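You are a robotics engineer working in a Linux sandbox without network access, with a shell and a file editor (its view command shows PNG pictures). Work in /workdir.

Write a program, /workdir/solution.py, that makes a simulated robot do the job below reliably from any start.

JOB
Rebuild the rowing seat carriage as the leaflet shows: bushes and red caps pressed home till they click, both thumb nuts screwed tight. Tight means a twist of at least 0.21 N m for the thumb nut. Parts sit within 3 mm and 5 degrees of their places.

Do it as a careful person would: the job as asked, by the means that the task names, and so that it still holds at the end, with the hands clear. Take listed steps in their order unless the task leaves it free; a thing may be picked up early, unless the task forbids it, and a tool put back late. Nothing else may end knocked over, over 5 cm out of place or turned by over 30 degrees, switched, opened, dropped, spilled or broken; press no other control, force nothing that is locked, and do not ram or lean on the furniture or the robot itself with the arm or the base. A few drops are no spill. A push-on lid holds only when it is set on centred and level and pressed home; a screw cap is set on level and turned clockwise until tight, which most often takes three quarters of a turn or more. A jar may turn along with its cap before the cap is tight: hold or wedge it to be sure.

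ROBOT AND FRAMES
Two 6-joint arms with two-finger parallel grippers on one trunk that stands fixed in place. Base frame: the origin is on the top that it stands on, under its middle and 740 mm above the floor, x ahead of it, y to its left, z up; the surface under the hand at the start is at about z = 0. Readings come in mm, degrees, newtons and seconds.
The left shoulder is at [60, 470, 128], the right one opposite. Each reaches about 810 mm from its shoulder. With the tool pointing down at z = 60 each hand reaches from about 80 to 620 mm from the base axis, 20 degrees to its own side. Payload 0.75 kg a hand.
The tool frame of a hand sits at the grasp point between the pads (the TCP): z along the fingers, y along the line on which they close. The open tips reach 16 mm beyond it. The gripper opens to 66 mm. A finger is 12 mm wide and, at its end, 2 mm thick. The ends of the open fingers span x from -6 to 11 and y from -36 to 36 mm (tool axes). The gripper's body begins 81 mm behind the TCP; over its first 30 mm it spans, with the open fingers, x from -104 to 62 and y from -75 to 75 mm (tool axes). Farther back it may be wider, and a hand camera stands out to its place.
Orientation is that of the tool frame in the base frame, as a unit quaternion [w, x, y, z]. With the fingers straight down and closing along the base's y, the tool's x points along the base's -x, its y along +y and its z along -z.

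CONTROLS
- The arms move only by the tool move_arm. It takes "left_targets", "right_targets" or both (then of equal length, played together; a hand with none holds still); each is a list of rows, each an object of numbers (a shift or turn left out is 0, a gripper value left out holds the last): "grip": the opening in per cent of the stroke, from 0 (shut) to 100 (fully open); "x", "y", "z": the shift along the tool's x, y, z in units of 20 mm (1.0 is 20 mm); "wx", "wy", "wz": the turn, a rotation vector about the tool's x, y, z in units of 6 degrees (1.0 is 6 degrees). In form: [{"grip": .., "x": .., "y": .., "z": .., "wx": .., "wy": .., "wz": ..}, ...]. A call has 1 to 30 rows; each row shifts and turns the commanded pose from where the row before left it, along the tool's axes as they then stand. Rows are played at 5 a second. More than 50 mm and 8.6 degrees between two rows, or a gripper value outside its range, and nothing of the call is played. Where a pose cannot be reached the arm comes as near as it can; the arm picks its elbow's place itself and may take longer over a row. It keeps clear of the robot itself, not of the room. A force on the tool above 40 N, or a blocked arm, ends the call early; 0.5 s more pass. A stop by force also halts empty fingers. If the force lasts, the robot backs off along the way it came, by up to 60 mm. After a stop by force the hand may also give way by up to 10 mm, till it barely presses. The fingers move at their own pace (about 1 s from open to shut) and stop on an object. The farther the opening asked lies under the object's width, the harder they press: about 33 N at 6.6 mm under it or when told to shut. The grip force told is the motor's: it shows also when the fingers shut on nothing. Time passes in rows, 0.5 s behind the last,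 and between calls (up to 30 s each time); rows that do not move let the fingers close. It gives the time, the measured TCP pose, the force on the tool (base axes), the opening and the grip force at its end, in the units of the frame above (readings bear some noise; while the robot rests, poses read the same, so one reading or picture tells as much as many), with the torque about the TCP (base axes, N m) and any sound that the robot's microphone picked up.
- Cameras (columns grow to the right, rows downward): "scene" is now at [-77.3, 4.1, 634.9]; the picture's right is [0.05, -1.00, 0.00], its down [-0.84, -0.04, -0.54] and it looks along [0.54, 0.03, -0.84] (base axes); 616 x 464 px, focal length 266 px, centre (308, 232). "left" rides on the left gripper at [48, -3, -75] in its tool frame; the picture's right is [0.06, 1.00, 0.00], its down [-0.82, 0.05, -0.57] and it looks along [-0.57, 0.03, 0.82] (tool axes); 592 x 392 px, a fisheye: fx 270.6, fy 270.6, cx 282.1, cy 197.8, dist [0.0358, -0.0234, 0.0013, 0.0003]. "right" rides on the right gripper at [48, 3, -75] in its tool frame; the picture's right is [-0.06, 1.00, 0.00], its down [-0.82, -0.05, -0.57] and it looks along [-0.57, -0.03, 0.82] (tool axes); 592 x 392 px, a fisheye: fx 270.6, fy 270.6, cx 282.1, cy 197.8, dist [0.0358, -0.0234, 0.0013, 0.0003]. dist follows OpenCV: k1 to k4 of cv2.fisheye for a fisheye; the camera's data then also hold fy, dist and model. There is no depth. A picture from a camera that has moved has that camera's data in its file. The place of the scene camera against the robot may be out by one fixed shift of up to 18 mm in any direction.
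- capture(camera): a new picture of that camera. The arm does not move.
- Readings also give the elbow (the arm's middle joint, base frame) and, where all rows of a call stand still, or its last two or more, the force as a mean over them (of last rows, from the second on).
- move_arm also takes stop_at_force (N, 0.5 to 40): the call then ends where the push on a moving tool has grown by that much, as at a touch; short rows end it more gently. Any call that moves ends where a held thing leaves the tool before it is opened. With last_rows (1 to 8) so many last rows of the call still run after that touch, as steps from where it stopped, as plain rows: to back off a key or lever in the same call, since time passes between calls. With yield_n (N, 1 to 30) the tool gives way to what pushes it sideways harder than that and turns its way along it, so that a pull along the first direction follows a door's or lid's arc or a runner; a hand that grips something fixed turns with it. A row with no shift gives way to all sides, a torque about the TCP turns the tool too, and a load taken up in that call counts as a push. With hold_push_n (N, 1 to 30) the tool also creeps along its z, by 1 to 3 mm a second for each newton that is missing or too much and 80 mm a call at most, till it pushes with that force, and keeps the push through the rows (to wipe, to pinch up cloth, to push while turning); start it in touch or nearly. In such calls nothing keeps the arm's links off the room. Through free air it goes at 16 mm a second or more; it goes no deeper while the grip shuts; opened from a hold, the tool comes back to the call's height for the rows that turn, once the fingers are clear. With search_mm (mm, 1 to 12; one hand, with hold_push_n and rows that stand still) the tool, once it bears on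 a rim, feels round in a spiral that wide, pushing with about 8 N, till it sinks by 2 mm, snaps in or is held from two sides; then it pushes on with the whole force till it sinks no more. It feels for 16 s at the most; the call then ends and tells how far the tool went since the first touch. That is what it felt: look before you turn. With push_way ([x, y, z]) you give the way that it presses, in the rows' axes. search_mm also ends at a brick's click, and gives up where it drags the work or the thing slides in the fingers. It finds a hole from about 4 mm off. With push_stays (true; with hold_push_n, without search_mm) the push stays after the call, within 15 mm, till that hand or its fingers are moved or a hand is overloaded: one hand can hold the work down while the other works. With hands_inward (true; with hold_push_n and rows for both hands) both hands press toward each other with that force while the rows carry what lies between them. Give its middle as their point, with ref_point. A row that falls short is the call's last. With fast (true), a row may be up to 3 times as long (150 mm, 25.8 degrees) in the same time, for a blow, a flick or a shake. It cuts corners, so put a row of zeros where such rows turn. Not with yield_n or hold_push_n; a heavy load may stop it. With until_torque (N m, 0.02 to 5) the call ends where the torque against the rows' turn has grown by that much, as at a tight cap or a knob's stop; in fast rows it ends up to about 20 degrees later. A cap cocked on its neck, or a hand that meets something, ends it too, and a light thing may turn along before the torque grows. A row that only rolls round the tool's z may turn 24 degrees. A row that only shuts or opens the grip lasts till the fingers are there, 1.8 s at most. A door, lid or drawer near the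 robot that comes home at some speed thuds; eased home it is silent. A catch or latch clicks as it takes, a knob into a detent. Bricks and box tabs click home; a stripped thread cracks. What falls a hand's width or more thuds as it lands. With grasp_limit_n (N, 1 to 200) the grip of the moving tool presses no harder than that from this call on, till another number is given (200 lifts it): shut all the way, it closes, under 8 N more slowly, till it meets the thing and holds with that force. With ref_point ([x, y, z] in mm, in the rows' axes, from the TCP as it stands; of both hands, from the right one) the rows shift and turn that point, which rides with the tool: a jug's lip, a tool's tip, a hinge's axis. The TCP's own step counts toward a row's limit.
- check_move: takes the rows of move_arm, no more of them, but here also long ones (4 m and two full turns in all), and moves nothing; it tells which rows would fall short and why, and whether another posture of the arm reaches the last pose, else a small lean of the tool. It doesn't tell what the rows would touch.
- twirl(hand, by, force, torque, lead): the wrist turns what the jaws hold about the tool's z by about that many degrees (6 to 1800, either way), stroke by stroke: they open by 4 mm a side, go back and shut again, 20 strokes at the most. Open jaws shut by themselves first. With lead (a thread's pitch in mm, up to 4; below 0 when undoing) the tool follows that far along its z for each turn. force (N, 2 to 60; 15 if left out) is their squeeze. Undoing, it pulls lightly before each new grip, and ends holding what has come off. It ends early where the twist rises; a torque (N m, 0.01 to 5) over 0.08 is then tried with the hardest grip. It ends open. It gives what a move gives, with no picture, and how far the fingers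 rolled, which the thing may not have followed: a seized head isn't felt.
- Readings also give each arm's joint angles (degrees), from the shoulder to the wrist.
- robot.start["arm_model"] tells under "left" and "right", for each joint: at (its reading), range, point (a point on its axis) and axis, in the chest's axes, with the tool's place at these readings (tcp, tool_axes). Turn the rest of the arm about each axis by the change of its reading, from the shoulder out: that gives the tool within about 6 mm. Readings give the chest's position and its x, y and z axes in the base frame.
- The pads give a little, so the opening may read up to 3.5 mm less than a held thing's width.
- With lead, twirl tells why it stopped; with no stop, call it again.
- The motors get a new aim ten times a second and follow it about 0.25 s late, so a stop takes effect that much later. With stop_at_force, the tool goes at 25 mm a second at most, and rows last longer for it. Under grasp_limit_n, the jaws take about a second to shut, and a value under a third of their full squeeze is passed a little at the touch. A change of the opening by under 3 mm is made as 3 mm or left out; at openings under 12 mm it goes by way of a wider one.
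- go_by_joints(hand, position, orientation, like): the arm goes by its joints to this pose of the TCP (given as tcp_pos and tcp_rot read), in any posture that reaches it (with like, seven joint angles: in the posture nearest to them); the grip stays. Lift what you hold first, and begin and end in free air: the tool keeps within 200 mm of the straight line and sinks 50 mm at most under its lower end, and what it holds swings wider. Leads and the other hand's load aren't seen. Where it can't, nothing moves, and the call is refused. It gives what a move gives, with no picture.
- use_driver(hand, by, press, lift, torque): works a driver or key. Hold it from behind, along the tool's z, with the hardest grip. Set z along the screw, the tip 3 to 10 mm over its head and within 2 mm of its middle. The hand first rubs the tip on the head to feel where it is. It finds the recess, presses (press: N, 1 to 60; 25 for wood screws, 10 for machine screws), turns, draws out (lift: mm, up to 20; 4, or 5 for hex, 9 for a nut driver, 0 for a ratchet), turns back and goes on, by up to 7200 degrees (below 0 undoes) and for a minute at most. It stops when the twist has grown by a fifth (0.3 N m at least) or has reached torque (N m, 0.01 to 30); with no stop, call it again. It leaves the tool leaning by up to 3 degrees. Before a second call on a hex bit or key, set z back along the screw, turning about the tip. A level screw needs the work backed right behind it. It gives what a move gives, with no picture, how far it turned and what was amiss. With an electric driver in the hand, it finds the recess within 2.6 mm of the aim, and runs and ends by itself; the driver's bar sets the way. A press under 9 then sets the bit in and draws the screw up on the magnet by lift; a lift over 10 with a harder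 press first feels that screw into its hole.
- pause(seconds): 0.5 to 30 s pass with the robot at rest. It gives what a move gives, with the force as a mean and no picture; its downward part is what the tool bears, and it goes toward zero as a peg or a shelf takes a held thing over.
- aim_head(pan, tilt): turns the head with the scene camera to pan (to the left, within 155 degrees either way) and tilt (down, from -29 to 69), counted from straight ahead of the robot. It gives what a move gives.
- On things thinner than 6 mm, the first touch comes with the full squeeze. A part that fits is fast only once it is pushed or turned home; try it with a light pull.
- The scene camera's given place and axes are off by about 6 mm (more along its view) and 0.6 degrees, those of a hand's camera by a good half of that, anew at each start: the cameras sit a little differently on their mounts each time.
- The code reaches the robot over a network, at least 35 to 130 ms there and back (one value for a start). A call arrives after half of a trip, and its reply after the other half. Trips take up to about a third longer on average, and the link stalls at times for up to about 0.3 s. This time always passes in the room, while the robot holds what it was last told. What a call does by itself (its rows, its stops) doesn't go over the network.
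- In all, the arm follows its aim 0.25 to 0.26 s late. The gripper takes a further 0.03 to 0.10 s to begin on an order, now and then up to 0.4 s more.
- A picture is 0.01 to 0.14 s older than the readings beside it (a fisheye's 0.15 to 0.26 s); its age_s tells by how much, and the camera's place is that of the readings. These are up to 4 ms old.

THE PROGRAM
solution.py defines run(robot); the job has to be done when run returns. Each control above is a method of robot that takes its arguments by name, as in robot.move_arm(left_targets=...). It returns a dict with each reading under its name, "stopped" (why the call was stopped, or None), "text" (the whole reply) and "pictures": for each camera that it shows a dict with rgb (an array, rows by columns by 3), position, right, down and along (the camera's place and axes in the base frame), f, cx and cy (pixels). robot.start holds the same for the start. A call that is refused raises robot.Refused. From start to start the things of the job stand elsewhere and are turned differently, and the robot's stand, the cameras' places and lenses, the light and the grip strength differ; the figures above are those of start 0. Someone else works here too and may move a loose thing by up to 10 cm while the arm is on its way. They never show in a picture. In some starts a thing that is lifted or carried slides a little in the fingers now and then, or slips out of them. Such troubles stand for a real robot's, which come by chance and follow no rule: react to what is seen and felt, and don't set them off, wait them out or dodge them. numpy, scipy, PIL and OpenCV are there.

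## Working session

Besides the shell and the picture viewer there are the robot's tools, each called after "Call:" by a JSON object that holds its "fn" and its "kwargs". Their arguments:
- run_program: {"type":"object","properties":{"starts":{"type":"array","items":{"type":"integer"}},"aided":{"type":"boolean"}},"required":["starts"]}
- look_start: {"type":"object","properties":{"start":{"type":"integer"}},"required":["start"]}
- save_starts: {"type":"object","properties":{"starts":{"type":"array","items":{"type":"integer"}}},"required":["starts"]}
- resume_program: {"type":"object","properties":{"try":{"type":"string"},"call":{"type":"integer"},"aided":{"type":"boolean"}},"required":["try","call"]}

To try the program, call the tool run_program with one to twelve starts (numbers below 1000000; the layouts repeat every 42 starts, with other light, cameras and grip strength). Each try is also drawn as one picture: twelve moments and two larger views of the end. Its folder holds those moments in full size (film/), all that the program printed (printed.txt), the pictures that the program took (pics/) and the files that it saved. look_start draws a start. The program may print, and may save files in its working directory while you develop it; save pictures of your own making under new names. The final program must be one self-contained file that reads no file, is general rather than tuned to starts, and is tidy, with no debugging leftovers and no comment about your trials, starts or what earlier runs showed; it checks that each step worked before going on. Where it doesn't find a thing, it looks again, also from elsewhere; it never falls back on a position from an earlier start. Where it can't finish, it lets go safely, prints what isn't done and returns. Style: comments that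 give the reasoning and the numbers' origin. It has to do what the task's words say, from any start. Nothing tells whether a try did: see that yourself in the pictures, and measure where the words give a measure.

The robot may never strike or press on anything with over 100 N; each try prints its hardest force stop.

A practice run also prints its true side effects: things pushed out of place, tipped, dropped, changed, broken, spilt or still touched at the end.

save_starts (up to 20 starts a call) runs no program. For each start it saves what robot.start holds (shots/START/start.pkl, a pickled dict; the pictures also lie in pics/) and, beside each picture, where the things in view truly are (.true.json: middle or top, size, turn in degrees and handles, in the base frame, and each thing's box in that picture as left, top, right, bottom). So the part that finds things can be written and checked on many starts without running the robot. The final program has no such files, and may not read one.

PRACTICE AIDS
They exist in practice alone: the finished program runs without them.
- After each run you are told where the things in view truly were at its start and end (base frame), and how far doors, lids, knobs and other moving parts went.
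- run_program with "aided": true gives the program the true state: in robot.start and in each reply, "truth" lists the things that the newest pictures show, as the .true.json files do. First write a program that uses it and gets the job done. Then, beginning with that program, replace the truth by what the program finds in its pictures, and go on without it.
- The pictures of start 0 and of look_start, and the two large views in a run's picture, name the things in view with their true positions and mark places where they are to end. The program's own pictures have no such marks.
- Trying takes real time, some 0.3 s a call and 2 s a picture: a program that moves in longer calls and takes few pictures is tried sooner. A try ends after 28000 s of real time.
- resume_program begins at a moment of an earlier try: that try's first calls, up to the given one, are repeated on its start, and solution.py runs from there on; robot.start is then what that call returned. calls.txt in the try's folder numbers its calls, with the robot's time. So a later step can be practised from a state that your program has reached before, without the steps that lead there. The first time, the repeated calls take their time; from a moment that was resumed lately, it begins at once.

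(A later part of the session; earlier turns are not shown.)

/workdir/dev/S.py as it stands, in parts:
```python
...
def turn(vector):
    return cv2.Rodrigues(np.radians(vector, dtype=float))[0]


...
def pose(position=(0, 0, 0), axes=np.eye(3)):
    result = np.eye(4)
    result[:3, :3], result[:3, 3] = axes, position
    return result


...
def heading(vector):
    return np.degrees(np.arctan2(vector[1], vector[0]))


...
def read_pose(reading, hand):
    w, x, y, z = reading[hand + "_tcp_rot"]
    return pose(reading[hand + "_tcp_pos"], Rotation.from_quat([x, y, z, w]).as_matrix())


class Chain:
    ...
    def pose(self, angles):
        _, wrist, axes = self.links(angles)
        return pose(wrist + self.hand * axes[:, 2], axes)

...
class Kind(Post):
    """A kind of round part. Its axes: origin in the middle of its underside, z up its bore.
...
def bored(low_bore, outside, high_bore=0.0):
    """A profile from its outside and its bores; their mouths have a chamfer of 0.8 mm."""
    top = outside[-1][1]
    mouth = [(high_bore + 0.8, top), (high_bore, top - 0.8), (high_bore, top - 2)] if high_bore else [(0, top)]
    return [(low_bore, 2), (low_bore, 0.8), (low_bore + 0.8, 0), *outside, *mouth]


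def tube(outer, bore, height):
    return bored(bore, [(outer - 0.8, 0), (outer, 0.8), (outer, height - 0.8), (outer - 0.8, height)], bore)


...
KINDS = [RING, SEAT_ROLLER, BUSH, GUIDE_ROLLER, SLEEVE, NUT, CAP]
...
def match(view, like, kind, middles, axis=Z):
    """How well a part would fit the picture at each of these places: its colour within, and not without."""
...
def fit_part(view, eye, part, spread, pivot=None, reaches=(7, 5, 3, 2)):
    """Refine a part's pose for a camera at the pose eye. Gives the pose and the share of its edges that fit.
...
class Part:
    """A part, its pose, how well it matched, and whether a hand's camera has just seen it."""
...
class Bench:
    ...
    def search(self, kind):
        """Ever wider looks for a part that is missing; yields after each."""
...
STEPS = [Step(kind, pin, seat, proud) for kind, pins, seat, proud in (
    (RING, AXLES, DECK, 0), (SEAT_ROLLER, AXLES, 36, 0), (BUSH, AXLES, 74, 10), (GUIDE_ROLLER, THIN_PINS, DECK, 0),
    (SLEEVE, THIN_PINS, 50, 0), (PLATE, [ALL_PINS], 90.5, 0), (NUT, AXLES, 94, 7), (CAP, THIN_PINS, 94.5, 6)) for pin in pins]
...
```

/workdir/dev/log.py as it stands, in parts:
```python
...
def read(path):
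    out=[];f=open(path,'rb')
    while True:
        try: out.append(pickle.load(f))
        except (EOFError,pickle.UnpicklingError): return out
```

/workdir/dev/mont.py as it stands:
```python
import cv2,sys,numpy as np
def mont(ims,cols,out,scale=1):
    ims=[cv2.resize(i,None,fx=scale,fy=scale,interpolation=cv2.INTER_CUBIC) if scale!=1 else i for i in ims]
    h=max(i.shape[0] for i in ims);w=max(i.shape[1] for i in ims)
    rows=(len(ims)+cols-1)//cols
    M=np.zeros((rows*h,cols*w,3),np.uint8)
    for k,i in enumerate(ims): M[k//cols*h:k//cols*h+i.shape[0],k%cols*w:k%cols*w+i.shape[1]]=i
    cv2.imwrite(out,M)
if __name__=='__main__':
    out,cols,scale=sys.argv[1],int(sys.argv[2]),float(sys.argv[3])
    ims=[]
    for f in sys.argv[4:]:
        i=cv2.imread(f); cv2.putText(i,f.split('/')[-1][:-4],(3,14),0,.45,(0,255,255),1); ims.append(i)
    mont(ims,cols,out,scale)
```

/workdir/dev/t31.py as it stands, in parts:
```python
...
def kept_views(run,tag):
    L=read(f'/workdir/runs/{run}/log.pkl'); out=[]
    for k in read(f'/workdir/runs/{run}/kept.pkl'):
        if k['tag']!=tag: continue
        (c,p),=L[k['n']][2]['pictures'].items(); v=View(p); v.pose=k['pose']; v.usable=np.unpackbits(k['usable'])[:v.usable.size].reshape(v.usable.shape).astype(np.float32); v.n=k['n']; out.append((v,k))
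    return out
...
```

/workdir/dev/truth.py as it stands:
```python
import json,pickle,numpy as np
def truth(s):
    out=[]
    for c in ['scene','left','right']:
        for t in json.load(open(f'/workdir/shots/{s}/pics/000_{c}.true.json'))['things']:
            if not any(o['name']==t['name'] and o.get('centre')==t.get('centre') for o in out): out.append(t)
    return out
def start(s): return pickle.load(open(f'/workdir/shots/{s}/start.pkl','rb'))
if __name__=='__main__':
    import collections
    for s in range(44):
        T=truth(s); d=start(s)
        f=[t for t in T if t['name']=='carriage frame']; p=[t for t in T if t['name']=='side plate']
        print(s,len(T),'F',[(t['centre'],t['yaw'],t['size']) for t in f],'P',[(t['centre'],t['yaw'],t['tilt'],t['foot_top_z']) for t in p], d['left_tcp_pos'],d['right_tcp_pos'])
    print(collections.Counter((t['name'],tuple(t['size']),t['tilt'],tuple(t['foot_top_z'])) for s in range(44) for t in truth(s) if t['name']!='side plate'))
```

Call:
{"fn": "run_program", "kwargs": {"starts": [0,3,5,6], "aided": true}}

```text
start 0: the program ran to its end; ended at 262 s after 151 calls; force stops 0; side effects: none; picture: runs/017_start0/film.png
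truly, at the start (base frame, mm): side plate middle [385.0, -385.0, 26.0], turned -174.0 degrees; spacer ring middle [251.0, 77.0, 4.0], turned 8.0 degrees; seat roller middle [418.0, 88.0, 25.0], turned 82.0 degrees; guide roller middle [205.0, 165.0, 11.0], turned 173.0 degrees; spacer sleeve middle [91.0, 181.0, 20.0], turned -4.0 degrees; spacer ring middle [318.0, 59.0, 4.0], turned -110.0 degrees; seat roller middle [512.0, 197.0, 25.0], turned -59.0 degrees; guide roller middle [454.0, 9.0, 11.0], turned 9.0 degrees; spacer sleeve middle [212.0, 361.0, 20.0], turned 169.0 degrees; bronze bush middle [452.0, -138.0, 8.0], turned -17.0 degrees; thumb nut middle [285.0, -249.0, 13.0], turned -8.0 degrees; push cap middle [196.0, -63.0, 8.0], turned 121.0 degrees; bronze bush middle [441.0, 278.0, 8.0], turned -39.0 degrees; thumb nut middle [366.0, -227.0, 13.0], turned -76.0 degrees; push cap middle [169.0, -313.0, 8.0], turned -83.0 degrees; carriage frame middle [317.0, -80.0, 55.0], turned -90.0 degrees
truly, at the end (base frame, mm): side plate middle [385.0, -385.0, 26.0], turned -174.0 degrees; spacer ring middle [251.0, 77.0, 4.0], turned 8.0 degrees; seat roller middle [418.0, 88.0, 25.0], turned 82.0 degrees; guide roller middle [205.0, 165.0, 11.0], turned 173.0 degrees; spacer sleeve middle [91.0, 181.0, 20.0], turned -4.0 degrees; spacer ring middle [318.0, 59.0, 4.0], turned -110.0 degrees; seat roller middle [512.0, 197.0, 25.0], turned -59.0 degrees; guide roller middle [454.0, 9.0, 11.0], turned 9.0 degrees; spacer sleeve middle [212.0, 361.0, 20.0], turned 169.0 degrees; bronze bush middle [452.0, -138.0, 8.0], turned -17.0 degrees; thumb nut middle [330.0, -10.0, 107.0], turned -123.0 degrees; push cap middle [196.0, -63.0, 8.0], turned 121.0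 degrees; bronze bush middle [441.0, 278.0, 8.0], turned -39.0 degrees; thumb nut middle [330.0, -150.0, 107.0], turned -153.0 degrees; push cap middle [169.0, -313.0, 8.0], turned -83.0 degrees; yellow plate middle [405.0, 472.0, 59.0], turned 93.0 degrees

start 3: the program ran to its end; ended at 284 s after 183 calls; force stops 0; side effects: none; picture: runs/017_start3/film.png
truly, at the start (base frame, mm): side plate middle [430.0, -360.0, 25.0], turned 103.0 degrees; spacer ring middle [332.0, 90.0, 4.0], turned 57.0 degrees; seat roller middle [393.0, 114.0, 25.0], turned -64.0 degrees; guide roller middle [191.0, 200.0, 11.0], turned -174.0 degrees; spacer sleeve middle [335.0, 186.0, 20.0], turned 0.0 degrees; spacer ring middle [153.0, -43.0, 4.0], turned 11.0 degrees; seat roller middle [273.0, 318.0, 25.0], turned 44.0 degrees; guide roller middle [248.0, 249.0, 11.0], turned -97.0 degrees; spacer sleeve middle [382.0, 207.0, 20.0], turned -113.0 degrees; bronze bush middle [486.0, -87.0, 8.0], turned 4.0 degrees; thumb nut middle [221.0, -464.0, 13.0], turned 75.0 degrees; push cap middle [296.0, -442.0, 8.0], turned -35.0 degrees; bronze bush middle [442.0, -37.0, 8.0], turned 76.0 degrees; thumb nut middle [175.0, -215.0, 13.0], turned -71.0 degrees; push cap middle [428.0, -158.0, 8.0], turned -80.0 degrees; carriage frame middle [317.0, -80.0, 55.0], turned -90.0 degrees
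truly, at the end (base frame, mm): side plate middle [430.0, -360.0, 25.0], turned 103.0 degrees; spacer ring middle [332.0, 90.0, 4.0], turned 57.0 degrees; seat roller middle [393.0, 114.0, 25.0], turned -64.0 degrees; guide roller middle [191.0, 200.0, 11.0], turned -174.0 degrees; spacer sleeve middle [335.0, 186.0, 20.0], turned 0.0 degrees; spacer ring middle [153.0, -43.0, 4.0], turned 11.0 degrees; seat roller middle [273.0, 318.0, 25.0], turned 44.0 degrees; guide roller middle [248.0, 249.0, 11.0], turned -97.0 degrees; spacer sleeve middle [382.0, 207.0, 20.0], turned -113.0 degrees; bronze bush middle [486.0, -87.0, 8.0], turned 4.0 degrees; thumb nut middle [330.0, -10.0, 107.0], turned 12.0 degrees; push cap middle [296.0, -442.0, 8.0], turned -35.0 degrees; bronze bush middle [442.0, -37.0, 8.0], turned 76.0 degrees; thumb nut middle [330.0, -150.0, 107.0], turned 18.0 degrees; push cap middle [428.0, -158.0, 8.0], turned -80.0 degrees; yellow plate middle [405.0, 472.0, 59.0], turned 93.0 degrees

start 5: the program ran to its end; ended at 51 s after 21 calls; force stops 0; side effects: none; picture: runs/017_start5/film.png
truly, at the start (base frame, mm): side plate middle [365.0, -420.0, 22.0], turned -67.0 degrees; spacer ring middle [134.0, 281.0, 4.0], turned 164.0 degrees; seat roller middle [403.0, 265.0, 25.0], turned -153.0 degrees; guide roller middle [406.0, 191.0, 11.0], turned -45.0 degrees; spacer sleeve middle [472.0, -81.0, 20.0], turned -13.0 degrees; spacer ring middle [137.0, 24.0, 4.0], turned -143.0 degrees; seat roller middle [405.0, 102.0, 25.0], turned -41.0 degrees; guide roller middle [64.0, 219.0, 11.0], turned 139.0 degrees; spacer sleeve middle [424.0, 32.0, 20.0], turned -175.0 degrees; bronze bush middle [257.0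, 347.0, 8.0], turned 84.0 degrees; thumb nut middle [470.0, 11.0, 13.0], turned -34.0 degrees; push cap middle [559.0, -343.0, 8.0], turned -96.0 degrees; bronze bush middle [495.0, 317.0, 8.0], turned 1.0 degrees; thumb nut middle [473.0, -128.0, 13.0], turned 50.0 degrees; push cap middle [120.0, -296.0, 8.0], turned -5.0 degrees; blue plate middle [405.0, 380.0, 53.0], turned 90.0 degrees
truly, at the end (base frame, mm): side plate middle [365.0, -420.0, 22.0], turned -67.0 degrees; spacer ring middle [134.0, 281.0, 4.0], turned 164.0 degrees; seat roller middle [403.0, 265.0, 25.0], turned -153.0 degrees; guide roller middle [406.0, 191.0, 11.0], turned -45.0 degrees; spacer sleeve middle [472.0, -81.0, 20.0], turned -13.0 degrees; spacer ring middle [137.0, 24.0, 4.0], turned -143.0 degrees; seat roller middle [405.0, 102.0, 25.0], turned -41.0 degrees; guide roller middle [64.0, 219.0, 11.0], turned 139.0 degrees; spacer sleeve middle [424.0, 32.0, 20.0], turned -175.0 degrees; bronze bush middle [257.0, 347.0, 8.0], turned 84.0 degrees; thumb nut middle [470.0, 11.0, 13.0], turned -34.0 degrees; push cap middle [559.0, -343.0, 8.0], turned -96.0 degrees; bronze bush middle [495.0, 317.0, 8.0], turned 1.0 degrees; thumb nut middle [473.0, -128.0, 13.0], turned 50.0 degrees; push cap middle [120.0, -296.0, 8.0], turned -5.0 degrees; carriage leaflet middle [629.0, -80.0, 133.0], turned -90.0 degrees
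failed

start 6: the program ran to its end; ended at 51 s after 21 calls; force stops 0; side effects: none; picture: runs/017_start6/film.png
truly, at the start (base frame, mm): side plate middle [243.0, -410.0, 11.0], turned -38.0 degrees; spacer ring middle [340.0, 131.0, 4.0], turned -140.0 degrees; seat roller middle [471.0, 89.0, 25.0], turned -143.0 degrees; guide roller middle [183.0, 69.0, 11.0], turned 130.0 degrees; spacer sleeve middle [224.0, 163.0, 20.0], turned -54.0 degrees; spacer ring middle [281.0, 259.0, 4.0], turned 120.0 degrees; seat roller middle [449.0, -33.0, 25.0], turned -159.0 degrees; guide roller middle [331.0, 316.0, 11.0], turned 77.0 degrees; spacer sleeve middle [176.0, 170.0, 20.0], turned 140.0 degrees; bronze bush middle [574.0, 252.0, 8.0], turned -6.0 degrees; thumb nut middle [313.0, 74.0, 13.0], turned 48.0 degrees; push cap middle [238.0, -222.0, 8.0], turned 76.0 degrees; bronze bush middle [480.0, 199.0, 8.0], turned -168.0 degrees; thumb nut middle [145.0, -110.0, 13.0], turned -117.0 degrees; push cap middle [427.0, -167.0, 8.0], turned 46.0 degrees; carriage frame middle [317.0, -80.0, 55.0], turned -90.0 degrees
truly, at the end (base frame, mm): side plate middle [243.0, -410.0, 11.0], turned -38.0 degrees; spacer ring middle [340.0, 131.0, 4.0], turned -140.0 degrees; seat roller middle [471.0, 89.0, 25.0], turned -143.0 degrees; guide roller middle [183.0, 69.0, 11.0], turned 130.0 degrees; spacer sleeve middle [224.0, 163.0, 20.0], turned -54.0 degrees; spacer ring middle [281.0, 259.0, 4.0], turned 120.0 degrees; seat roller middle [449.0, -33.0, 25.0], turned -159.0 degrees; guide roller middle [331.0, 316.0, 11.0], turned 77.0 degrees; spacer sleeve middle [176.0, 170.0, 20.0], turned 140.0 degrees; bronze bush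 middle [574.0, 252.0, 8.0], turned -6.0 degrees; thumb nut middle [313.0, 74.0, 13.0], turned 48.0 degrees; push cap middle [238.0, -222.0, 8.0], turned 76.0 degrees; bronze bush middle [480.0, 199.0, 8.0], turned -168.0 degrees; thumb nut middle [145.0, -110.0, 13.0], turned -117.0 degrees; push cap middle [427.0, -167.0, 8.0], turned 46.0 degrees; carriage frame middle [317.0, -80.0, 55.0], turned -90.0 degrees
failed
```

```bash
cd /workdir && cut -c1-210 runs/017_start0/notes.txt | tail -n +9 | grep -v "loose\|candidate\|sees"; tail -n 14 runs/017_start5/notes.txt | cut -c1-200
```

```text
[22 p9 t50]    near 0.95 [ 0.4 -0.3  2.4  0.  -0.  -8.2]
[23 p9 t51]    settle [0.3 1.1 0.7] [ 0.3 -0.  -0.1]
[24 p9 t53]    reach [-0.4 -0.2 -0. ] [ 0.8 -0.9  0.6] [1.2, 0.6, 2.1] 
[25 p9 t54]    grip 28.50 33.40 [0.6, -0.1, 7.1]
[27 p10 t56]    load thumb nut 1.00 [ 0.8 -0.  29.6] [  0.9   0.  -57.3] 28.50
[29 p11 t62]    load thumb nut 0.88 [ 0.8 -0.1 29.5] [  0.7   0.  -57.3] 28.50
[29 p11 t62]    frame right 1.00 78 [ 3.6 -0.1  0.7  0.1 -0.  -0.2]
[30 p11 t64]    settle [-0.1  0.9  0.2] [ 0.2 -0.2 -0.2]
[31 p11 t66]    settle [-0.1  0.7  0.5] [ 0.2 -0.2  0.4]
[31 p11 t66] OFFSET [-0.  0.  0.] 0.00
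[32 p11 t68]    reach [-0.5  1.  -8.6] [-0.2 -0.   0.3] [0.3, -0.3, 2.6] stopp
[33 p11 t69]    reach [-0.7  0.8 -8.6] [-0.3 -0.1  0.2] [1.2, 2.0, 2.0] stopp
[33 p11 t69] touch stopped in row 4 (right hand): the force on the tool changed by as much as was asked; the commanded pose now lies on the row's line, as far along as the tool got [] tq [-14.   8.  -1.] F [1.2
[34 p11 t75] first None [] tq [-58.   1.   4.] F [2.0, 1.2, 1.0] 28.50 roll 52.77 at [ 14.5  69.4 103.1]
[39 p11 t80] wiggle after [-0.6 -0.7  2.5 -0. ]
[43 p11 t86]    settle [ 0.8  0.1 -0.3] [-0.  -0.1  0. ]
[44 p11 t86] grip None [] tq [23. -6.  0.] F [-3.0, -6.3, -1.1] 28.50 roll -126.08 at [ 13.   69.1 108.7]
[45 p11 t90] stroke 490 None [] tq [ 12. -10.   7.] F [-2.6, -5.1, 0.5] 28.50 roll 164.14 at [ 14.4  68.5 108.1]
[48 p11 t96]    settle [ 0.2 -0.2  1.1] [-0.1  0.1 -0. ]
[49 p11 t96] grip None [] tq [19. -3. -2.] F [0.6, -0.8, -0.5] 28.50 roll -149.50 at [ 12.1  68.1 107. ]
[50 p11 t100] stroke 804 None [] tq [10.  7.  5.] F [0.9, 1.3, 0.2] 28.50 roll 163.80 at [ 13.4  67.6 107.9]
[53 p11 t106]    settle [0.3 0.2 0.1] [-0.1 -0.1 -0.7]
[54 p11 t106] grip None [] tq [-1. -8.  2.] F [-2.7, -4.8, 0.2] 28.50 roll -150.51 at [ 13.8  69.2 107.9]
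[55 p11 t110] stroke 1118 None [] tq [ 18. -17.   9.] F [-2.5, -7.0, -0.2] 28.50 roll 164.29 at [ 14.1  69.2 107.1]
[58 p11 t116]    settle [-0.5 -0.5  1.9] [ 0.2 -0.2  0. ]
[59 p11 t117] grip None [] tq [-7. -1. -2.] F [3.8, 4.1, 0.0] 28.30 roll -149.71 at [ 14.5  69.7 105.1]
[60 p11 t120] stroke 1432 None [] tq [  9. -12.   5.] F [1.6, 2.8, -0.6] 28.30 roll 164.06 at [ 14.2  69.4 104.5]
[63 p11 t126]    settle [-0.2 -0.6  0.1] [-0.2 -0.  -0.7]
[64 p11 t127] grip None [] tq [24. -2. -6.] F [-2.2, -3.6, 0.6] 28.30 roll -150.02 at [ 14.6  69.8 109.4]
[65 p11 t133] stroke 1733 stopped in row 29 (right hand): the torque grew by the amount asked; the commanded pose is now the measured one [] tq [ -4.   3. -36.] F [-0.7, 1.7, 0.8] 28.30 roll 150.96 at [ 14.2  7
[66 p11 t134]   more None [] tq [ 2.  4. 12.] F [0.8, 1.0, -0.3] 28.30 roll 151.43 at [ 14.3  69.7 110.7]
[67 p11 t135]   more None [] tq [-17.   4.  38.] F [0.6, 1.0, 0.4] 28.30 roll 152.99 at [ 14.4  69.8 110.6]
[68 p11 t136]   more None [] tq [ 19. -15.  36.] F [-1.6, -3.2, 0.4] 28.30 roll 154.89 at [ 14.3  69.5 110.7]
[69 p11 t137]   more None [] tq [-4. -1. 70.] F [1.3, 1.0, -0.1] 28.30 roll 156.54 at [ 14.4  70.  110.8]
[72 p12 t139]    check 1.00 [-0.4 -0.7  5.2 -0.  -0.  11.1]
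[75 p13 t144]    near 0.92 [-1.4 -1.6  1.9 -0.   0.  13.8]
[76 p13 t146]    settle [-0.9  0.7  0.9] [0.1 0.4 0.3]
[77 p13 t148]    reach [ 0.2 -0.9 -0.2] [ 0.6 -1.   0.4] [0.3, 0.1, 1.5] 
[78 p13 t150]    grip 28.50 33.20 [-0.3, -0.3, 3.5]
[80 p14 t151]    load thumb nut 1.00 [ 1.  -0.1 29.5] [ -1.3   0.  -57.3] 28.50
[83 p15 t159]    load thumb nut 0.94 [ 1.1 -0.  29.4] [ -1.7   0.  -57.3] 28.50
[83 p15 t159]    frame right 1.00 84 [-0.1 -1.1 -0.2  0.1  0.   0.2]
[84 p15 t161]    settle [-0.3 -0.5 -0.3] [ 0.1  0.1 -0.2]
[84 p15 t161] OFFSET [-1.7 -0.3  0. ] 1.72
[85 p15 t162]    settle [ 0.7 -0.5  2.9] [-0.  -0.3  0.3]
[86 p15 t164]    settle [0.6 1.1 2.7] [ 0.3 -0.3 -0.1]
[87 p15 t165]    settle [ 0.6 -1.1  2.8] [-0.2 -0.3 -0.2]
[88 p15 t166]    settle [2.1 0.3 2.3] [ 0.1 -0.5 -0.2]
[89 p15 t167]    settle [ 1.1 -0.3  2.4] [ 0.  -0.3  0.1]
[90 p15 t169]    reach [-0.6  1.8 -7.8] [-0.3  0.4  0.3] [0.6, -1.2, -1.6] stopp
[91 p15 t170]    reach [-1.   2.2 -7.8] [ 0.3  0.1 -0.1] [-0.3, -0.2, 2.7] stopp
[91 p15 t170] touch stopped in row 4 (right hand): the force on the tool changed by as much as was asked; the commanded pose now lies on the row's line, as far along as the tool got [] tq [ 0. -2.  5.] F [-0.3,
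[92 p15 t178] first None [] tq [  1. -19.   8.] F [-1.7, -2.3, -3.6] 28.50 roll 160.78 at [ 13.  -71.5 102.3]
[97 p15 t183] wiggle after [ 0.  -2.5  3.7  1.1]
[101 p15 t190]    settle [0.5 0.1 0.7] [-0.2  0.2  0.2]
[102 p15 t191] grip None [] tq [-9. -8.  3.] F [-0.7, -0.2, 4.6] 28.50 roll -153.32 at [ 13.4 -71.2 106.7]
[103 p15 t195] stroke 515 None [] tq [14.  5.  2.] F [-0.1, -1.2, 1.0] 28.50 roll 164.56 at [ 13.1 -70.8 106. ]
[106 p15 t200]    settle [-0.1 -0.5  1.2] [ 0.1  0.  -0.4]
[107 p15 t201] grip None [] tq [-1.  2. -9.] F [2.1, 1.0, -0.2] 28.30 roll -149.82 at [ 16.1 -69.8 107.4]
[108 p15 t205] stroke 829 None [] tq [-14.  -9.   4.] F [2.2, 3.1, -5.6] 28.30 roll 164.12 at [ 13.7 -67.8 108.6]
[111 p15 t211]    settle [0.6 0.4 1.1] [ 0.3  0.3 -0.8]
[112 p15 t212] grip None [] tq [-3.  3.  1.] F [1.0, 0.6, 5.0] 28.30 roll -150.00 at [ 13.5 -70.8 106.2]
[113 p15 t215] stroke 1143 None [] tq [20. 46.  6.] F [-0.9, -2.4, 3.3] 28.30 roll 163.97 at [ 12.5 -71.1 105.3]
[116 p15 t221]    settle [0.6 0.6 0.8] [ 0.4  0.  -0.3]
[117 p15 t222] grip None [] tq [-6. -3.  1.] F [0.1, -1.9, 0.3] 28.50 roll -149.97 at [ 13.4 -71.2 107.9]
[118 p15 t225] stroke 1457 None [] tq [-20. -13.   3.] F [0.6, -1.0, 0.1] 28.50 roll 163.95 at [ 13.7 -69.6 108.8]
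[121 p15 t231]    settle [-0.6 -0.8 -2.3] [-0.2  0.  -0.6]
[122 p15 t232]    settle [ 0.1  0.3 -2.8] [ 0.1 -0.   0.3]
[123 p15 t233] grip None [] tq [ 5. -3.  4.] F [-0.1, 0.5, 0.0] 28.30 roll -148.75 at [ 12.6 -71.5 110.8]
[124 p15 t234]   step 1480 None [] tq [ 8. 23.  7.] F [1.7, 1.1, -0.4] 28.30 roll -125.37 at [ 12.7 -71.2 110.9]
[125 p15 t235]   step 1504 None [] tq [16. 13.  6.] F [1.5, -0.5, 1.3] 28.30 roll -101.54 at [ 12.7 -71.1 110.9]
[126 p15 t236]   step 1528 None [] tq [18.  6.  2.] F [0.6, 0.9, 0.1] 28.30 roll -77.26 at [ 12.7 -71.1 110.7]
[127 p15 t237]   step 1552 None [] tq [ 21. -12.   9.] F [0.8, 0.1, -0.1] 28.30 roll -53.41 at [ 12.6 -71.1 110.7]
[128 p15 t238]   step 1576 None [] tq [17. -6.  2.] F [1.0, 0.3, 0.5] 28.30 roll -29.26 at [ 12.6 -71.1 110.8]
[129 p15 t239]   step 1600 None [] tq [18. -3.  4.] F [0.9, -1.4, -0.7] 28.30 roll -5.21 at [ 12.6 -71.  111. ]
[130 p15 t240]   step 1608 None [] tq [14. 19.  6.] F [1.6, 0.7, -0.4] 28.30 roll 2.99 at [ 12.6 -71.  111. ]
[131 p15 t241]   step 1617 None [] tq [30. 31.  8.] F [1.0, -0.2, 0.2] 28.30 roll 11.13 at [ 12.7 -71.  111. ]
[132 p15 t242]   step 1625 None [] tq [28. 29.  8.] F [2.4, 0.1, 0.7] 28.30 roll 19.09 at [ 12.8 -70.9 111. ]
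[133 p15 t242]   step 1633 None [] tq [22. 32.  3.] F [2.7, 0.8, -0.3] 28.30 roll 27.04 at [ 12.8 -70.9 110.9]
[134 p15 t243]   step 1640 None [] tq [22. 14.  5.] F [1.7, 2.3, -0.1] 28.30 roll 34.81 at [ 12.7 -71.  110.9]
[135 p15 t244]   step 1648 None [] tq [30. 14.  6.] F [1.2, 0.6, 0.7] 28.30 roll 42.97 at [ 12.8 -71.  110.9]
[136 p15 t245]   step 1656 None [] tq [24. 11.  7.] F [1.1, 1.2, 0.6] 28.30 roll 50.81 at [ 12.8 -71.  111. ]
[137 p15 t246]   step 1664 None [] tq [22. -9. 11.] F [0.6, 0.3, 0.6] 28.30 roll 58.60 at [ 12.8 -71.  111. ]
[138 p15 t246]   step 1672 None [] tq [ 24. -12.   7.] F [0.6, 0.7, 0.1] 28.30 roll 66.71 at [ 12.8 -71.  111. ]
[139 p15 t247]   step 1680 None [] tq [19. -7.  9.] F [0.9, 0.5, -0.9] 28.30 roll 74.63 at [ 12.8 -71.  111.1]
[140 p15 t248]   step 1688 None [] tq [ 23. -20.   8.] F [0.8, 0.0, -0.3] 28.30 roll 82.54 at [ 12.8 -71.  111. ]
[141 p15 t249]   step 1696 None [] tq [ 22. -10.   7.] F [0.1, 0.5, 0.3] 28.30 roll 90.99 at [ 12.7 -71.  111.1]
[142 p15 t250]   step 1704 None [] tq [ 27. -26.   9.] F [0.9, -0.7, 0.1] 28.30 roll 98.55 at [ 12.7 -70.9 111.2]
[143 p15 t250]   step 1712 None [] tq [ 24. -28.  16.] F [0.3, -0.5, 0.0] 28.30 roll 106.51 at [ 12.6 -70.9 111.3]
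[144 p15 t251]   step 1720 None [] tq [ 19. -28.  28.] F [0.2, -1.3, 0.8] 28.30 roll 114.19 at [ 12.8 -71.  111.3]
[145 p15 t252]   step 1728 None [] tq [ 16. -28.  34.] F [0.4, -1.6, 0.4] 28.30 roll 122.04 at [ 12.6 -71.1 111.1]
[145 p15 t252] stroke 1728 None [] tq [ 16. -28.  34.] F [0.4, -1.6, 0.4] 28.30 roll 122.04 at [ 12.6 -71.1 111.1]
[146 p15 t253]   more None [] tq [-11.  11.  32.] F [1.6, 0.5, -1.1] 28.30 roll 124.50 at [ 12.5 -71.1 111.1]
[147 p15 t254]   more None [] tq [-1.  0. 42.] F [2.2, 0.5, -0.3] 28.30 roll 126.13 at [ 12.6 -71.  111. ]
[150 p16 t256]    check 1.00 [-1.8 -1.4  4.5 -0.  -0.  27.1]
  File "solution.py", line 1674, in pick
    share = self.measure(hand.look_from(hand.above(part, hand.grasp(part, yaw, tilt), 22), kind.opening), part)
                         ~~~~~~~~~~~~~~^^^^^^^^^^^^^^^^^^^^^^^^^^^^^^^^^^^^^^^^^^^^^^^^^^^^^^^^^^^^^^^^^
  File "solution.py", line 1354, in look_from
    self.travel(angles, opening)
    ~~~~~~~~~~~^^^^^^^^^^^^^^^^^
  File "solution.py", line 1272, in travel
    if not self.swing(self.route(goal, points), opening=opening):
           ~~~~~~~~~~^^^^^^^^^^^^^^^^^^^^^^^^^^^^^^^^^^^^^^^^^^^
  File "solution.py", line 645, in swing
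    self.learn_lag(path[-4], path[-1])
                   ~~~~^^^^
IndexError: index -4 is out of bounds for axis 0 with size 3
```

```bash
cd /workdir/dev && cat > t49.py <<'E'
from replay import *
import pickle,re,glob,sys
np.set_printoptions(precision=1,suppress=True,linewidth=220)
D=pickle.load(open(f'/workdir/tmp/moves{sys.argv[1]}.pkl','rb'))
st={}; near={}; chk={}
for run,L in D.items():
    step=None; last=None; armed=False
    for l in open(f'/workdir/runs/{run}/notes.txt'):
        m=re.match(r'\[(\d+) ',l)
        if not m: continue
        n=int(m[1]); nums=lambda s:np.array(s.split(),float)
        if 'STEP' in l: step=int(l.split('STEP')[1].split()[0]); armed=False; last=None
        if ' frame right' in l and step is not None: armed=True
        if ' near ' in l and step is not None: near.setdefault(STEPS[step].kind.name,[]).append(nums(re.search(r'\[([^\]]*)\]$',l.strip())[1])[2])
        if ' check ' in l: chk.setdefault(STEPS[step].kind.name,[]).append(nums(re.search(r'\[([^\]]*)\]$',l.strip())[1])[2])
        if armed and ' reach ' in l: last=(n,nums(re.findall(r'\[([^\]]*)\]',l)[1]),'row' in l or 'stopp' in l)
        elif last and armed and not ' search' in l:
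            n,miss,stopped=last; T=read_pose(L[n][2],'right')
            st.setdefault(STEPS[step].kind.name,[]).append([*(-miss[:3]@T[:3,:3])[:2],-miss[2]-2,stopped,int(run[9:])]); armed=False; last=None
for k,v in st.items():
    v=np.array(v); s=v[v[:,3]>0]
    print(k,len(v),'xy tool',np.median(v[:,:2],0),v[:,:2].std(0),'z stopped',np.sort(s[:,2]),'| played',np.median(v[v[:,3]==0,2]).round(1),'near',np.median(near.get(k,[0])),'check',np.median(chk.get(k,[0])),np.std(chk.get(k,[0])).round(1))
E
python3 t49.py 016 2>/dev/null
```

```text
spacer ring 20 xy tool [-0.   0.1] [1.1 1.1] z stopped [56.5] | played 1.4 near 0.0 check -1.2 2.3
seat roller 20 xy tool [-0.4  0.2] [1.  0.7] z stopped [] | played 0.9 near -0.5 check -0.3 0.9
bronze bush 23 xy tool [-0.   0.5] [1.3 1.2] z stopped [6.7] | played 0.2 near 0.8 check 1.4 2.0
guide roller 19 xy tool [0.5 0.1] [1.1 1.2] z stopped [66.1] | played 1.3 near 1.7999999999999998 check 5.5 1.5
spacer sleeve 14 xy tool [ 0.1 -0.1] [1.7 0.8] z stopped [0.8] | played 1.6 near -0.05 check -0.75 1.0
side plate 7 xy tool [-0.3  0.5] [0.6 0.6] z stopped [] | played 3.3 near 1.6 check 2.15 1.1
thumb nut 23 xy tool [-0.6 -0.1] [1.7 1. ] z stopped [ 0.2  1.7  1.9  5.6  6.2  6.3  7.3  7.4  8.1  8.7 10.2 11.4] | played 5.4 near -0.1 check 6.25 4.3
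push cap 5 xy tool [-2.8  0.6] [2.3 1.7] z stopped [] | played 21.6 near -0.7 check 0.1 2.9
```

```bash
cd /workdir && cut -c1-190 runs/017_start3/notes.txt | tail -n +9 | grep -v "loose\|candidate\|sees\| step 1[456]\|grip None" | head -70
```

```text
[22 p9 t48]    near 0.89 [ -0.6   0.4   3.1   0.   -0.  -14.2]
[23 p9 t50]    settle [ 0.4 -0.3  1. ] [ 0.1 -0.1 -0.2]
[24 p9 t52]    reach [-1.1 -0.2 -0.4] [ 0.2 -1.1 -0.1] [0.9, 0.2, 0.4] 
[25 p9 t53]    grip 28.50 32.50 [-0.7, -1.5, 5.8]
[27 p10 t54]    load thumb nut 1.00 [ 0.3 -0.  29. ] [  1.6  -0.1 -57.3] 28.50
[30 p11 t63]    load thumb nut 1.00 [ 0.4 -0.1 29.5] [  1.3   0.1 -57.3] 28.30
[30 p11 t63]    frame right 1.00 79 [ 2.5 -0.9 -0.1  0.1  0.   0.1]
[31 p11 t65]    settle [ 0.2 -1.   1.8] [-0.2 -0.7 -0. ]
[32 p11 t66]    settle [1.2 0.7 1.6] [ 0.2 -0.8 -0.1]
[33 p11 t67]    settle [0.8 0.9 1.5] [ 0.2 -0.7 -0.3]
[34 p11 t69]    settle [1.  0.9 1.3] [ 0.2 -0.7 -0.3]
[35 p11 t70]    settle [1.1 0.9 1.1] [ 0.2 -0.7 -0.3]
[36 p11 t71]    settle [1.  0.9 0.9] [ 0.2 -0.7 -0.3]
[36 p11 t71] OFFSET [ 0. -0.  0.] 0.00
[37 p11 t73]    reach [ 1.4  1.5 -8.5] [ 0.1 -0.5 -0.3] [-1.9, -1.9, -4.2] stopp
[38 p11 t74]    reach [ 1.5  1.6 -8.4] [ 0.6 -0.9 -0.3] [1.7, 0.9, 4.1] stopp
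[38 p11 t74] touch stopped in row 4 (right hand): the force on the tool changed by as much as was asked; the commanded pose now lies on the row's line, as far along as the tool got [] tq [ 1
[39 p11 t79] first stopped in row 14 (right hand): the torque grew by the amount asked; the commanded pose is now the measured one [] tq [ 6. -8. -2.] F [-1.0, 0.8, 1.6] 28.30 roll -79.46 at
[44 p11 t84] wiggle after [-0.2 -2.7  2.4 -3.2]
[48 p11 t88]    settle [-0.4  0.3 -0.3] [ 0.1  0.7 -0.3]
[50 p11 t92] stroke 489 None [] tq [11. 36.  6.] F [-0.2, -1.8, 2.6] 28.30 roll 164.52 at [ 12.5  70.  107.4]
[53 p11 t98]    settle [ 0.5 -0.7 -0.3] [ 0.2  0.3 -0.3]
[55 p11 t103] stroke 803 None [] tq [-3. 11.  9.] F [0.6, 0.0, 0.7] 28.30 roll 164.12 at [ 13.1  71.4 107.1]
[58 p11 t108]    settle [-0.8 -0.6  0.9] [ 0.3  0.6 -0.4]
[60 p11 t113] stroke 1117 None [] tq [16. -1.  6.] F [0.4, -0.6, -0.2] 28.30 roll 164.07 at [ 11.7  70.4 107.3]
[63 p11 t118]    settle [ 0.3 -0.5  1.5] [ 0.4  0.5 -0.4]
[65 p11 t123] stroke 1430 None [] tq [ 1. 42.  5.] F [0.4, 0.2, 2.9] 28.30 roll 163.88 at [ 12.7  70.8 105.9]
[68 p11 t128]    settle [0.1 0.6 2. ] [ 0.7  0.4 -0.7]
[70 p11 t136] stroke 1745 None [] tq [11.  4.  6.] F [-0.2, 0.0, 0.3] 28.50 roll 164.36 at [ 11.8  69.1 107.8]
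[73 p11 t142]    settle [ 0.6  0.3 -1. ] [ 0.2  0.6 -0.8]
[75 p11 t145] stroke 1848 stopped in row 11 (right hand): the torque grew by the amount asked; the commanded pose is now the measured one [] tq [ 15. -29. -33.] F [-2.2, -1.2, -2.8] 28.50 ro
[76 p11 t146]   more None [] tq [ 16. -17.  31.] F [-0.7, -0.7, -3.2] 28.50 roll -46.78 at [ 12.6  68.6 108.5]
[77 p11 t147]   more None [] tq [-8. -6. 32.] F [3.6, 2.6, -1.0] 28.50 roll -45.09 at [ 12.8  68.7 108.4]
[78 p11 t148]   more None [] tq [ 2. 15. 31.] F [1.1, 1.1, -1.0] 28.50 roll -42.91 at [ 12.8  68.7 108.4]
[79 p11 t149]   more None [] tq [ 8.  1. 41.] F [0.1, -0.2, -0.8] 28.50 roll -41.11 at [ 12.8  68.6 108.4]
[82 p12 t151]    check 0.95 [ 1.1 -1.6  3.4  0.   0.1 11.8]
[87 p14 t158]    near 0.95 [-0.  -0.1  2.7  0.   0.  19.5]
[88 p14 t161]    settle [ 2.4 -0.5  0.6] [-0.4 -1.  -0.7]
[89 p14 t162]    settle [ 0.1 -0.6  0.9] [-0.5 -0.3 -0. ]
[90 p14 t164]    reach [-0.1  0.3  1.2] [ 0.9 -0.8 -0.2] [-0.1, -0.4, -0.2] 
[91 p14 t165]    grip 28.50 33.20 [-0.4, -0.5, 3.4]
[93 p15 t166]    load thumb nut 1.00 [ 0.3 -0.1 28.3] [  1.1  -0.1 -57.3] 28.50
[95 p16 t169]    load thumb nut 0.94 [ 0.5 -0.  28.3] [  0.7  -0.  -57.3] 28.50
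[95 p16 t169]    frame right 0.99 87 [-0.6  0.1 -0.1  0.1  0.   0.3]
[96 p16 t171]    settle [ 1.9 -1.  -0.1] [-0.1 -0.7 -0.2]
[97 p16 t172]    settle [1.4 0.8 0.3] [ 0.2 -0.3 -0.2]
[98 p16 t174]    settle [0.4 0.4 0.7] [-0.  -0.1 -0.2]
[98 p16 t174] OFFSET [ 2.2 -0.6  0. ] 2.31
[99 p16 t175]    settle [-0.7  0.1 -1.4] [ 0.3  0.5 -0.1]
[100 p16 t176]    settle [ 0.3 -0.2 -1.3] [0.2 0.3 0.1]
[101 p16 t178]    reach [ 0.5  0.4 -9.2] [0.5 0.2 0.2] [-2.4, -1.9, -0.1] stopp
[102 p16 t179]    reach [ 1.5  1.8 -9.4] [ 1.2 -0.5  0.2] [-2.1, -1.9, -0.2] stopp
[102 p16 t179] touch stopped in row 3 (right hand): the force on the tool changed by as much as was asked; the commanded pose now lies on the row's line, as far along as the tool got [] tq [
[103 p16 t183] first stopped in row 15 (right hand): the torque grew by the amount asked; the commanded pose is now the measured one [] tq [ 3. -9. -7.] F [-2.0, 0.2, 1.4] 29.00 roll 58.21 a
[108 p16 t188] wiggle after [ 1.5 -0.2  1.3 -1.9]
[112 p16 t193]    settle [-0.2  0.8  0.4] [ 0.4  0.4 -0. ]
[114 p16 t197] stroke 486 None [] tq [9. 0. 4.] F [2.0, 3.0, 0.2] 28.50 roll 164.12 at [ 11.8 -69.9 106.8]
[117 p16 t203]    settle [ 0.6 -0.1 -0.6] [ 0.1  0.5 -0.2]
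[119 p16 t207] stroke 800 None [] tq [19. 13.  0.] F [0.3, -2.4, 0.2] 28.50 roll 164.10 at [ 12.6 -68.8 107.8]
[122 p16 t213]    settle [-0.1  0.1  0.5] [ 0.4  0.5 -0.6]
[124 p16 t218] stroke 1114 None [] tq [15.  5.  4.] F [0.7, 0.9, 0.0] 28.50 roll 163.97 at [ 11.4 -69.4 107. ]
[127 p16 t223]    settle [-0.5 -1.3  0.3] [ 0.3  0.6 -0.3]
[128 p16 t224]    settle [-0.5 -0.7  0.2] [ 0.5  0.5 -0. ]
[130 p16 t229] stroke 1428 None [] tq [29. 27.  7.] F [-1.1, -2.7, 0.1] 28.50 roll 164.30 at [ 12.4 -68.5 107. ]
[133 p16 t234]    settle [-0.1 -0.1  1.6] [ 0.7  0.3 -0.6]
[153 p16 t253]   step 1707 None [] tq [ 4. -2.  9.] F [2.9, 3.9, 0.7] 28.50 roll 129.85 at [ 11.3 -68.6 106.2]
[154 p16 t253]   step 1715 None [] tq [-10. -14.   6.] F [2.1, 4.5, -0.1] 28.50 roll 137.44 at [ 11.1 -68.5 106.1]
[155 p16 t254]   step 1723 None [] tq [  8. -17.   7.] F [1.9, 4.7, 0.4] 28.30 roll 145.63 at [ 11.4 -68.4 106. ]
[156 p16 t255]   step 1731 None [] tq [ 11. -22.   7.] F [1.4, 2.2, -1.4] 28.30 roll 153.62 at [ 11.5 -68.5 106. ]
[156 p16 t255] stroke 1731 None [] tq [ 11. -22.   7.] F [1.4, 2.2, -1.4] 28.30 roll 153.62 at [ 11.5 -68.5 106. ]
```

```bash
cd /workdir/dev && cat > t50.py <<'E'
from replay import *
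from truth import truth
L=read('/workdir/runs/017_start3/log.pkl')
for i in(39,103):
    n,k,r=L[i]; print(np.array([[row.get(a,0)*(20 if len(a)==1 else 6) for a in('x','y','z','wx','wy','wz')] for row in k['right_targets']])[[0,1,2,9,10,11,12,13,14,15,16]].round(1).T)
print({t['name']:t['size'] for t in truth(0)})
E
python3 t50.py; tail -n 12 ../runs/017_start3/notes.txt | cut -c1-150
```

```text
[[-1.8  0.  -0.  -0.1  0.   0.   0.   0.   0.   0.   0. ]
 [ 1.1 -0.   0.  -0.  -0.1  0.   0.   0.   0.   0.   0. ]
 [ 9.2  0.   0.  -0.  -0.   0.   0.   0.   0.   0.   0. ]
 [-0.6  0.  -0.   0.   0.  -0.  -0.  -0.  -0.  -0.  -0. ]
 [-1.5  0.  -0.  -0.  -0.   0.  -0.  -0.  -0.  -0.  -0. ]
 [ 0.1  7.7  7.7  7.7  7.7  7.7  7.7  7.7  7.7  7.7  7.7]]
[[ 2.6  0.   0.  -0.2 -0.  -0.1 -0.1  0.2  0.1  0.1 -0.3]
 [ 2.2  0.   0.  -0.5 -0.1 -0.1 -0.1  0.1 -0.8  0.1 -0.2]
 [ 7.8  0.   0.  -0.  -0.  -0.  -0.  -0.  -0.  -0.  -0. ]
 [-1.4 -0.  -0.  -0.4 -0.1 -0.1 -0.1 -0.   0.2 -0.   0. ]
 [ 1.6  0.   0.   0.2  0.   0.1  0.1  0.1  0.1  0.   0. ]
 [-0.4  8.   7.7  7.9  7.7  7.7  7.7  7.7  7.7  7.7  7.7]]
{'side plate': [190.0, 118.0, 22.0], 'spacer ring': [22.0, 22.0, 8.0], 'seat roller': [46.0, 46.0, 50.0], 'guide roller': [31.0, 31.0, 22.0], 'spacer sleeve': [16.0, 16.0, 40.0], 'bronze bush': [28.0, 28.0, 16.0], 'thumb nut': [30.0, 30.0, 25.0], 'push cap': [18.0, 18.0, 16.0], 'carriage frame': [190.0, 118.0, 98.0]}
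[170 p16 t270]   step 1810 None [] tq [-18.  29.   9.] F [-2.5, -3.3, -0.5] 28.30 roll -81.34 at [ 14.2 -72.7 109.5]
[171 p16 t271]   step 1818 None [] tq [-18.  28.  23.] F [-2.6, -3.4, 1.2] 28.30 roll -73.43 at [ 13.9 -73.1 109.6]
[172 p16 t272]   step 1826 None [] tq [-20.  29.  32.] F [-3.3, -4.0, 0.6] 28.30 roll -65.76 at [ 13.4 -73.3 109.6]
[173 p16 t272]   step 1833 None [] tq [-13.  24.  37.] F [-3.8, -4.7, 0.0] 28.30 roll -58.14 at [ 13.1 -73.4 109.5]
[173 p16 t272] stroke 1833 None [] tq [-13.  24.  37.] F [-3.8, -4.7, 0.0] 28.30 roll -58.14 at [ 13.1 -73.4 109.5]
[174 p16 t273]   more None [] tq [-9. 23. 33.] F [-3.1, -4.6, -0.6] 28.30 roll -55.89 at [ 13.  -73.4 109.5]
[175 p16 t274]   more None [] tq [-20.  23.  33.] F [-1.4, -3.3, 1.2] 28.30 roll -53.78 at [ 12.8 -73.4 109.5]
[176 p16 t275]   more None [] tq [-7. 15. 35.] F [-2.4, -3.7, -0.3] 28.30 roll -51.50 at [ 12.6 -72.9 109.5]
[177 p16 t276]   more None [] tq [-9. 19. 39.] F [-2.4, -3.2, 0.0] 28.30 roll -49.96 at [ 12.6 -72.6 109.7]
[178 p16 t276]   more None [] tq [-11.  20.  40.] F [-2.3, -3.4, 0.3] 28.30 roll -48.08 at [ 12.5 -72.1 109.8]
[179 p16 t277]   more None [] tq [-12.  13.  49.] F [-2.2, -2.4, 0.1] 28.30 roll -45.94 at [ 12.3 -71.5 109.7]
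[182 p17 t280]    check 0.95 [ 0.5 -0.8  4.   0.  -0.  17.7]
```

```bash
cd /workdir/dev && cat > t51.py <<'E'
from replay import *
from t31 import kept_views
import glob,pickle
V={}
for f in sorted(glob.glob('/workdir/runs/01[67]_start*')):
    for v,k in kept_views(f.split('/')[-1],'part'):
        if k['kind'] in('side plate',) or k['share']<.7 or k['result'][2,2]<.95 and k['pivot'] is None: continue
        if k['pivot'] is not None: t='load'
        elif k['spread'][0]==4: t='near'
        else: t='check'
        l=V.setdefault((k['kind'],t),[])
        if len(l)<40 and (t!='load' or k['result'][2,2]<-.97): v.rgb=v.rgb.astype(np.uint8); v.usable=v.usable.astype(np.uint8); l.append((v,k))
pickle.dump(V,open('/workdir/tmp/views.pkl','wb'))
print({k:len(v) for k,v in V.items()})
E
python3 t51.py; cat > t52.py <<'E'
from replay import *
import pickle
V=pickle.load(open('/workdir/tmp/views.pkl','rb'))
seat={s.kind.name:s.seat for s in STEPS}
def test(kind):
    out=[]
    for t in('near','check','load'):
        zs=[];sh=[]
        for v,k in V.get((kind.name,t),[])[::2]:
            v=copy(v); v.rgb=v.rgb.astype(np.float32); v.usable=v.usable.astype(np.float32)
            pl=k['result'].copy()
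            if t=='load':
                pl=pose(pl[:3,3],turn(Z*heading(pl[:3,0]))@turn(X*180)); p,s=fit_part(v,k['eye'],Part(kind,pl),[4,.3,6,.3,1,5*bool(kind.flutes)]); zs.append(p[0,3])
            else:
                p,s=fit_part(v,k['eye'],Part(kind,pl),[5,5,8,.3,.3,5*bool(kind.flutes)]); zs.append(p[2,3]-(0 if t=='near' else seat[kind.name]))
            sh.append(s)
        if zs: out.append(f"{t} n{len(zs)} {np.median(zs):.1f} sd {1.5*np.median(abs(zs-np.median(zs))):.1f} share {np.mean(sh):.2f}")
    print(kind.name,kind.radius,kind.height,' | '.join(out),flush=True)
if __name__=='__main__':
  for k in KINDS: test(k)
  for r in(15.8,16.1): test(Kind("guide roller","blue",[7],tube(r,4.5,22)))
  for r,fl in((15.4,1.43),(15.7,1.43),(15.7,1.8)): test(Kind("thumb nut", "black", [13, 1.5], bored(3.4, [(8, 0), (8, 8.5), (r, 13.4), (r, 23.9), (r-1.15, 25)]), flutes=fl))
E
python3 t52.py
```

```text
{('spacer ring', 'near'): 33, ('spacer ring', 'load'): 40, ('seat roller', 'near'): 37, ('seat roller', 'load'): 40, ('seat roller', 'check'): 17, ('bronze bush', 'near'): 31, ('bronze bush', 'load'): 40, ('bronze bush', 'check'): 31, ('guide roller', 'near'): 35, ('guide roller', 'load'): 40, ('guide roller', 'check'): 40, ('spacer sleeve', 'near'): 23, ('spacer sleeve', 'load'): 39, ('spacer sleeve', 'check'): 28, ('thumb nut', 'near'): 40, ('thumb nut', 'load'): 40, ('thumb nut', 'check'): 23, ('spacer ring', 'check'): 8, ('push cap', 'near'): 5, ('push cap', 'load'): 15, ('push cap', 'check'): 8}
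spacer ring 11.0 8.0 near n17 0.2 sd 1.2 share 0.80 | check n4 -3.2 sd 1.4 share 0.75 | load n20 3.4 sd 0.8 share 0.87
seat roller 24.8 49.7 near n19 -1.0 sd 1.1 share 0.82 | check n9 -0.3 sd 0.9 share 0.77 | load n20 2.2 sd 2.0 share 0.77
bronze bush 14.0 16.0 near n16 1.2 sd 1.2 share 0.80 | check n16 1.2 sd 3.5 share 0.77 | load n20 3.6 sd 1.6 share 0.83
guide roller 15.5 22.0 near n18 2.0 sd 1.2 share 0.89 | check n20 6.3 sd 0.6 share 0.80 | load n20 2.1 sd 1.1 share 0.89
spacer sleeve 8.0 40.0 near n12 -0.0 sd 0.7 share 0.91 | check n14 -1.3 sd 0.4 share 0.79 | load n20 2.7 sd 1.5 share 0.86
thumb nut 15.15 25.0 near n20 1.7 sd 12.2 share 0.91 | check n12 4.0 sd 1.1 share 0.95 | load n20 0.0 sd 1.1 share 0.86
push cap 9.0 16.0 near n3 -1.4 sd 0.1 share 0.99 | check n4 -1.1 sd 0.1 share 0.93 | load n8 1.1 sd 0.4 share 1.00
guide roller 15.8 22.0 near n18 0.6 sd 1.0 share 0.90 | check n20 3.6 sd 0.5 share 0.79 | load n20 1.6 sd 1.2 share 0.92
guide roller 16.1 22.0 near n18 -1.3 sd 1.1 share 0.89 | check n20 0.6 sd 0.4 share 0.78 | load n20 1.0 sd 1.2 share 0.92
thumb nut 15.4 25.0 near n20 0.0 sd 12.5 share 0.91 | check n12 2.2 sd 0.7 share 0.95 | load n20 -0.6 sd 1.7 share 0.80
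thumb nut 15.7 25.0 near n20 -1.9 sd 12.9 share 0.91 | check n12 0.0 sd 0.8 share 0.95 | load n20 -1.4 sd 1.7 share 0.77
thumb nut 15.7 25.0 near n20 -1.0 sd 12.8 share 0.88 | check n12 0.9 sd 0.9 share 0.93 | load n20 -1.1 sd 1.3 share 0.83
```

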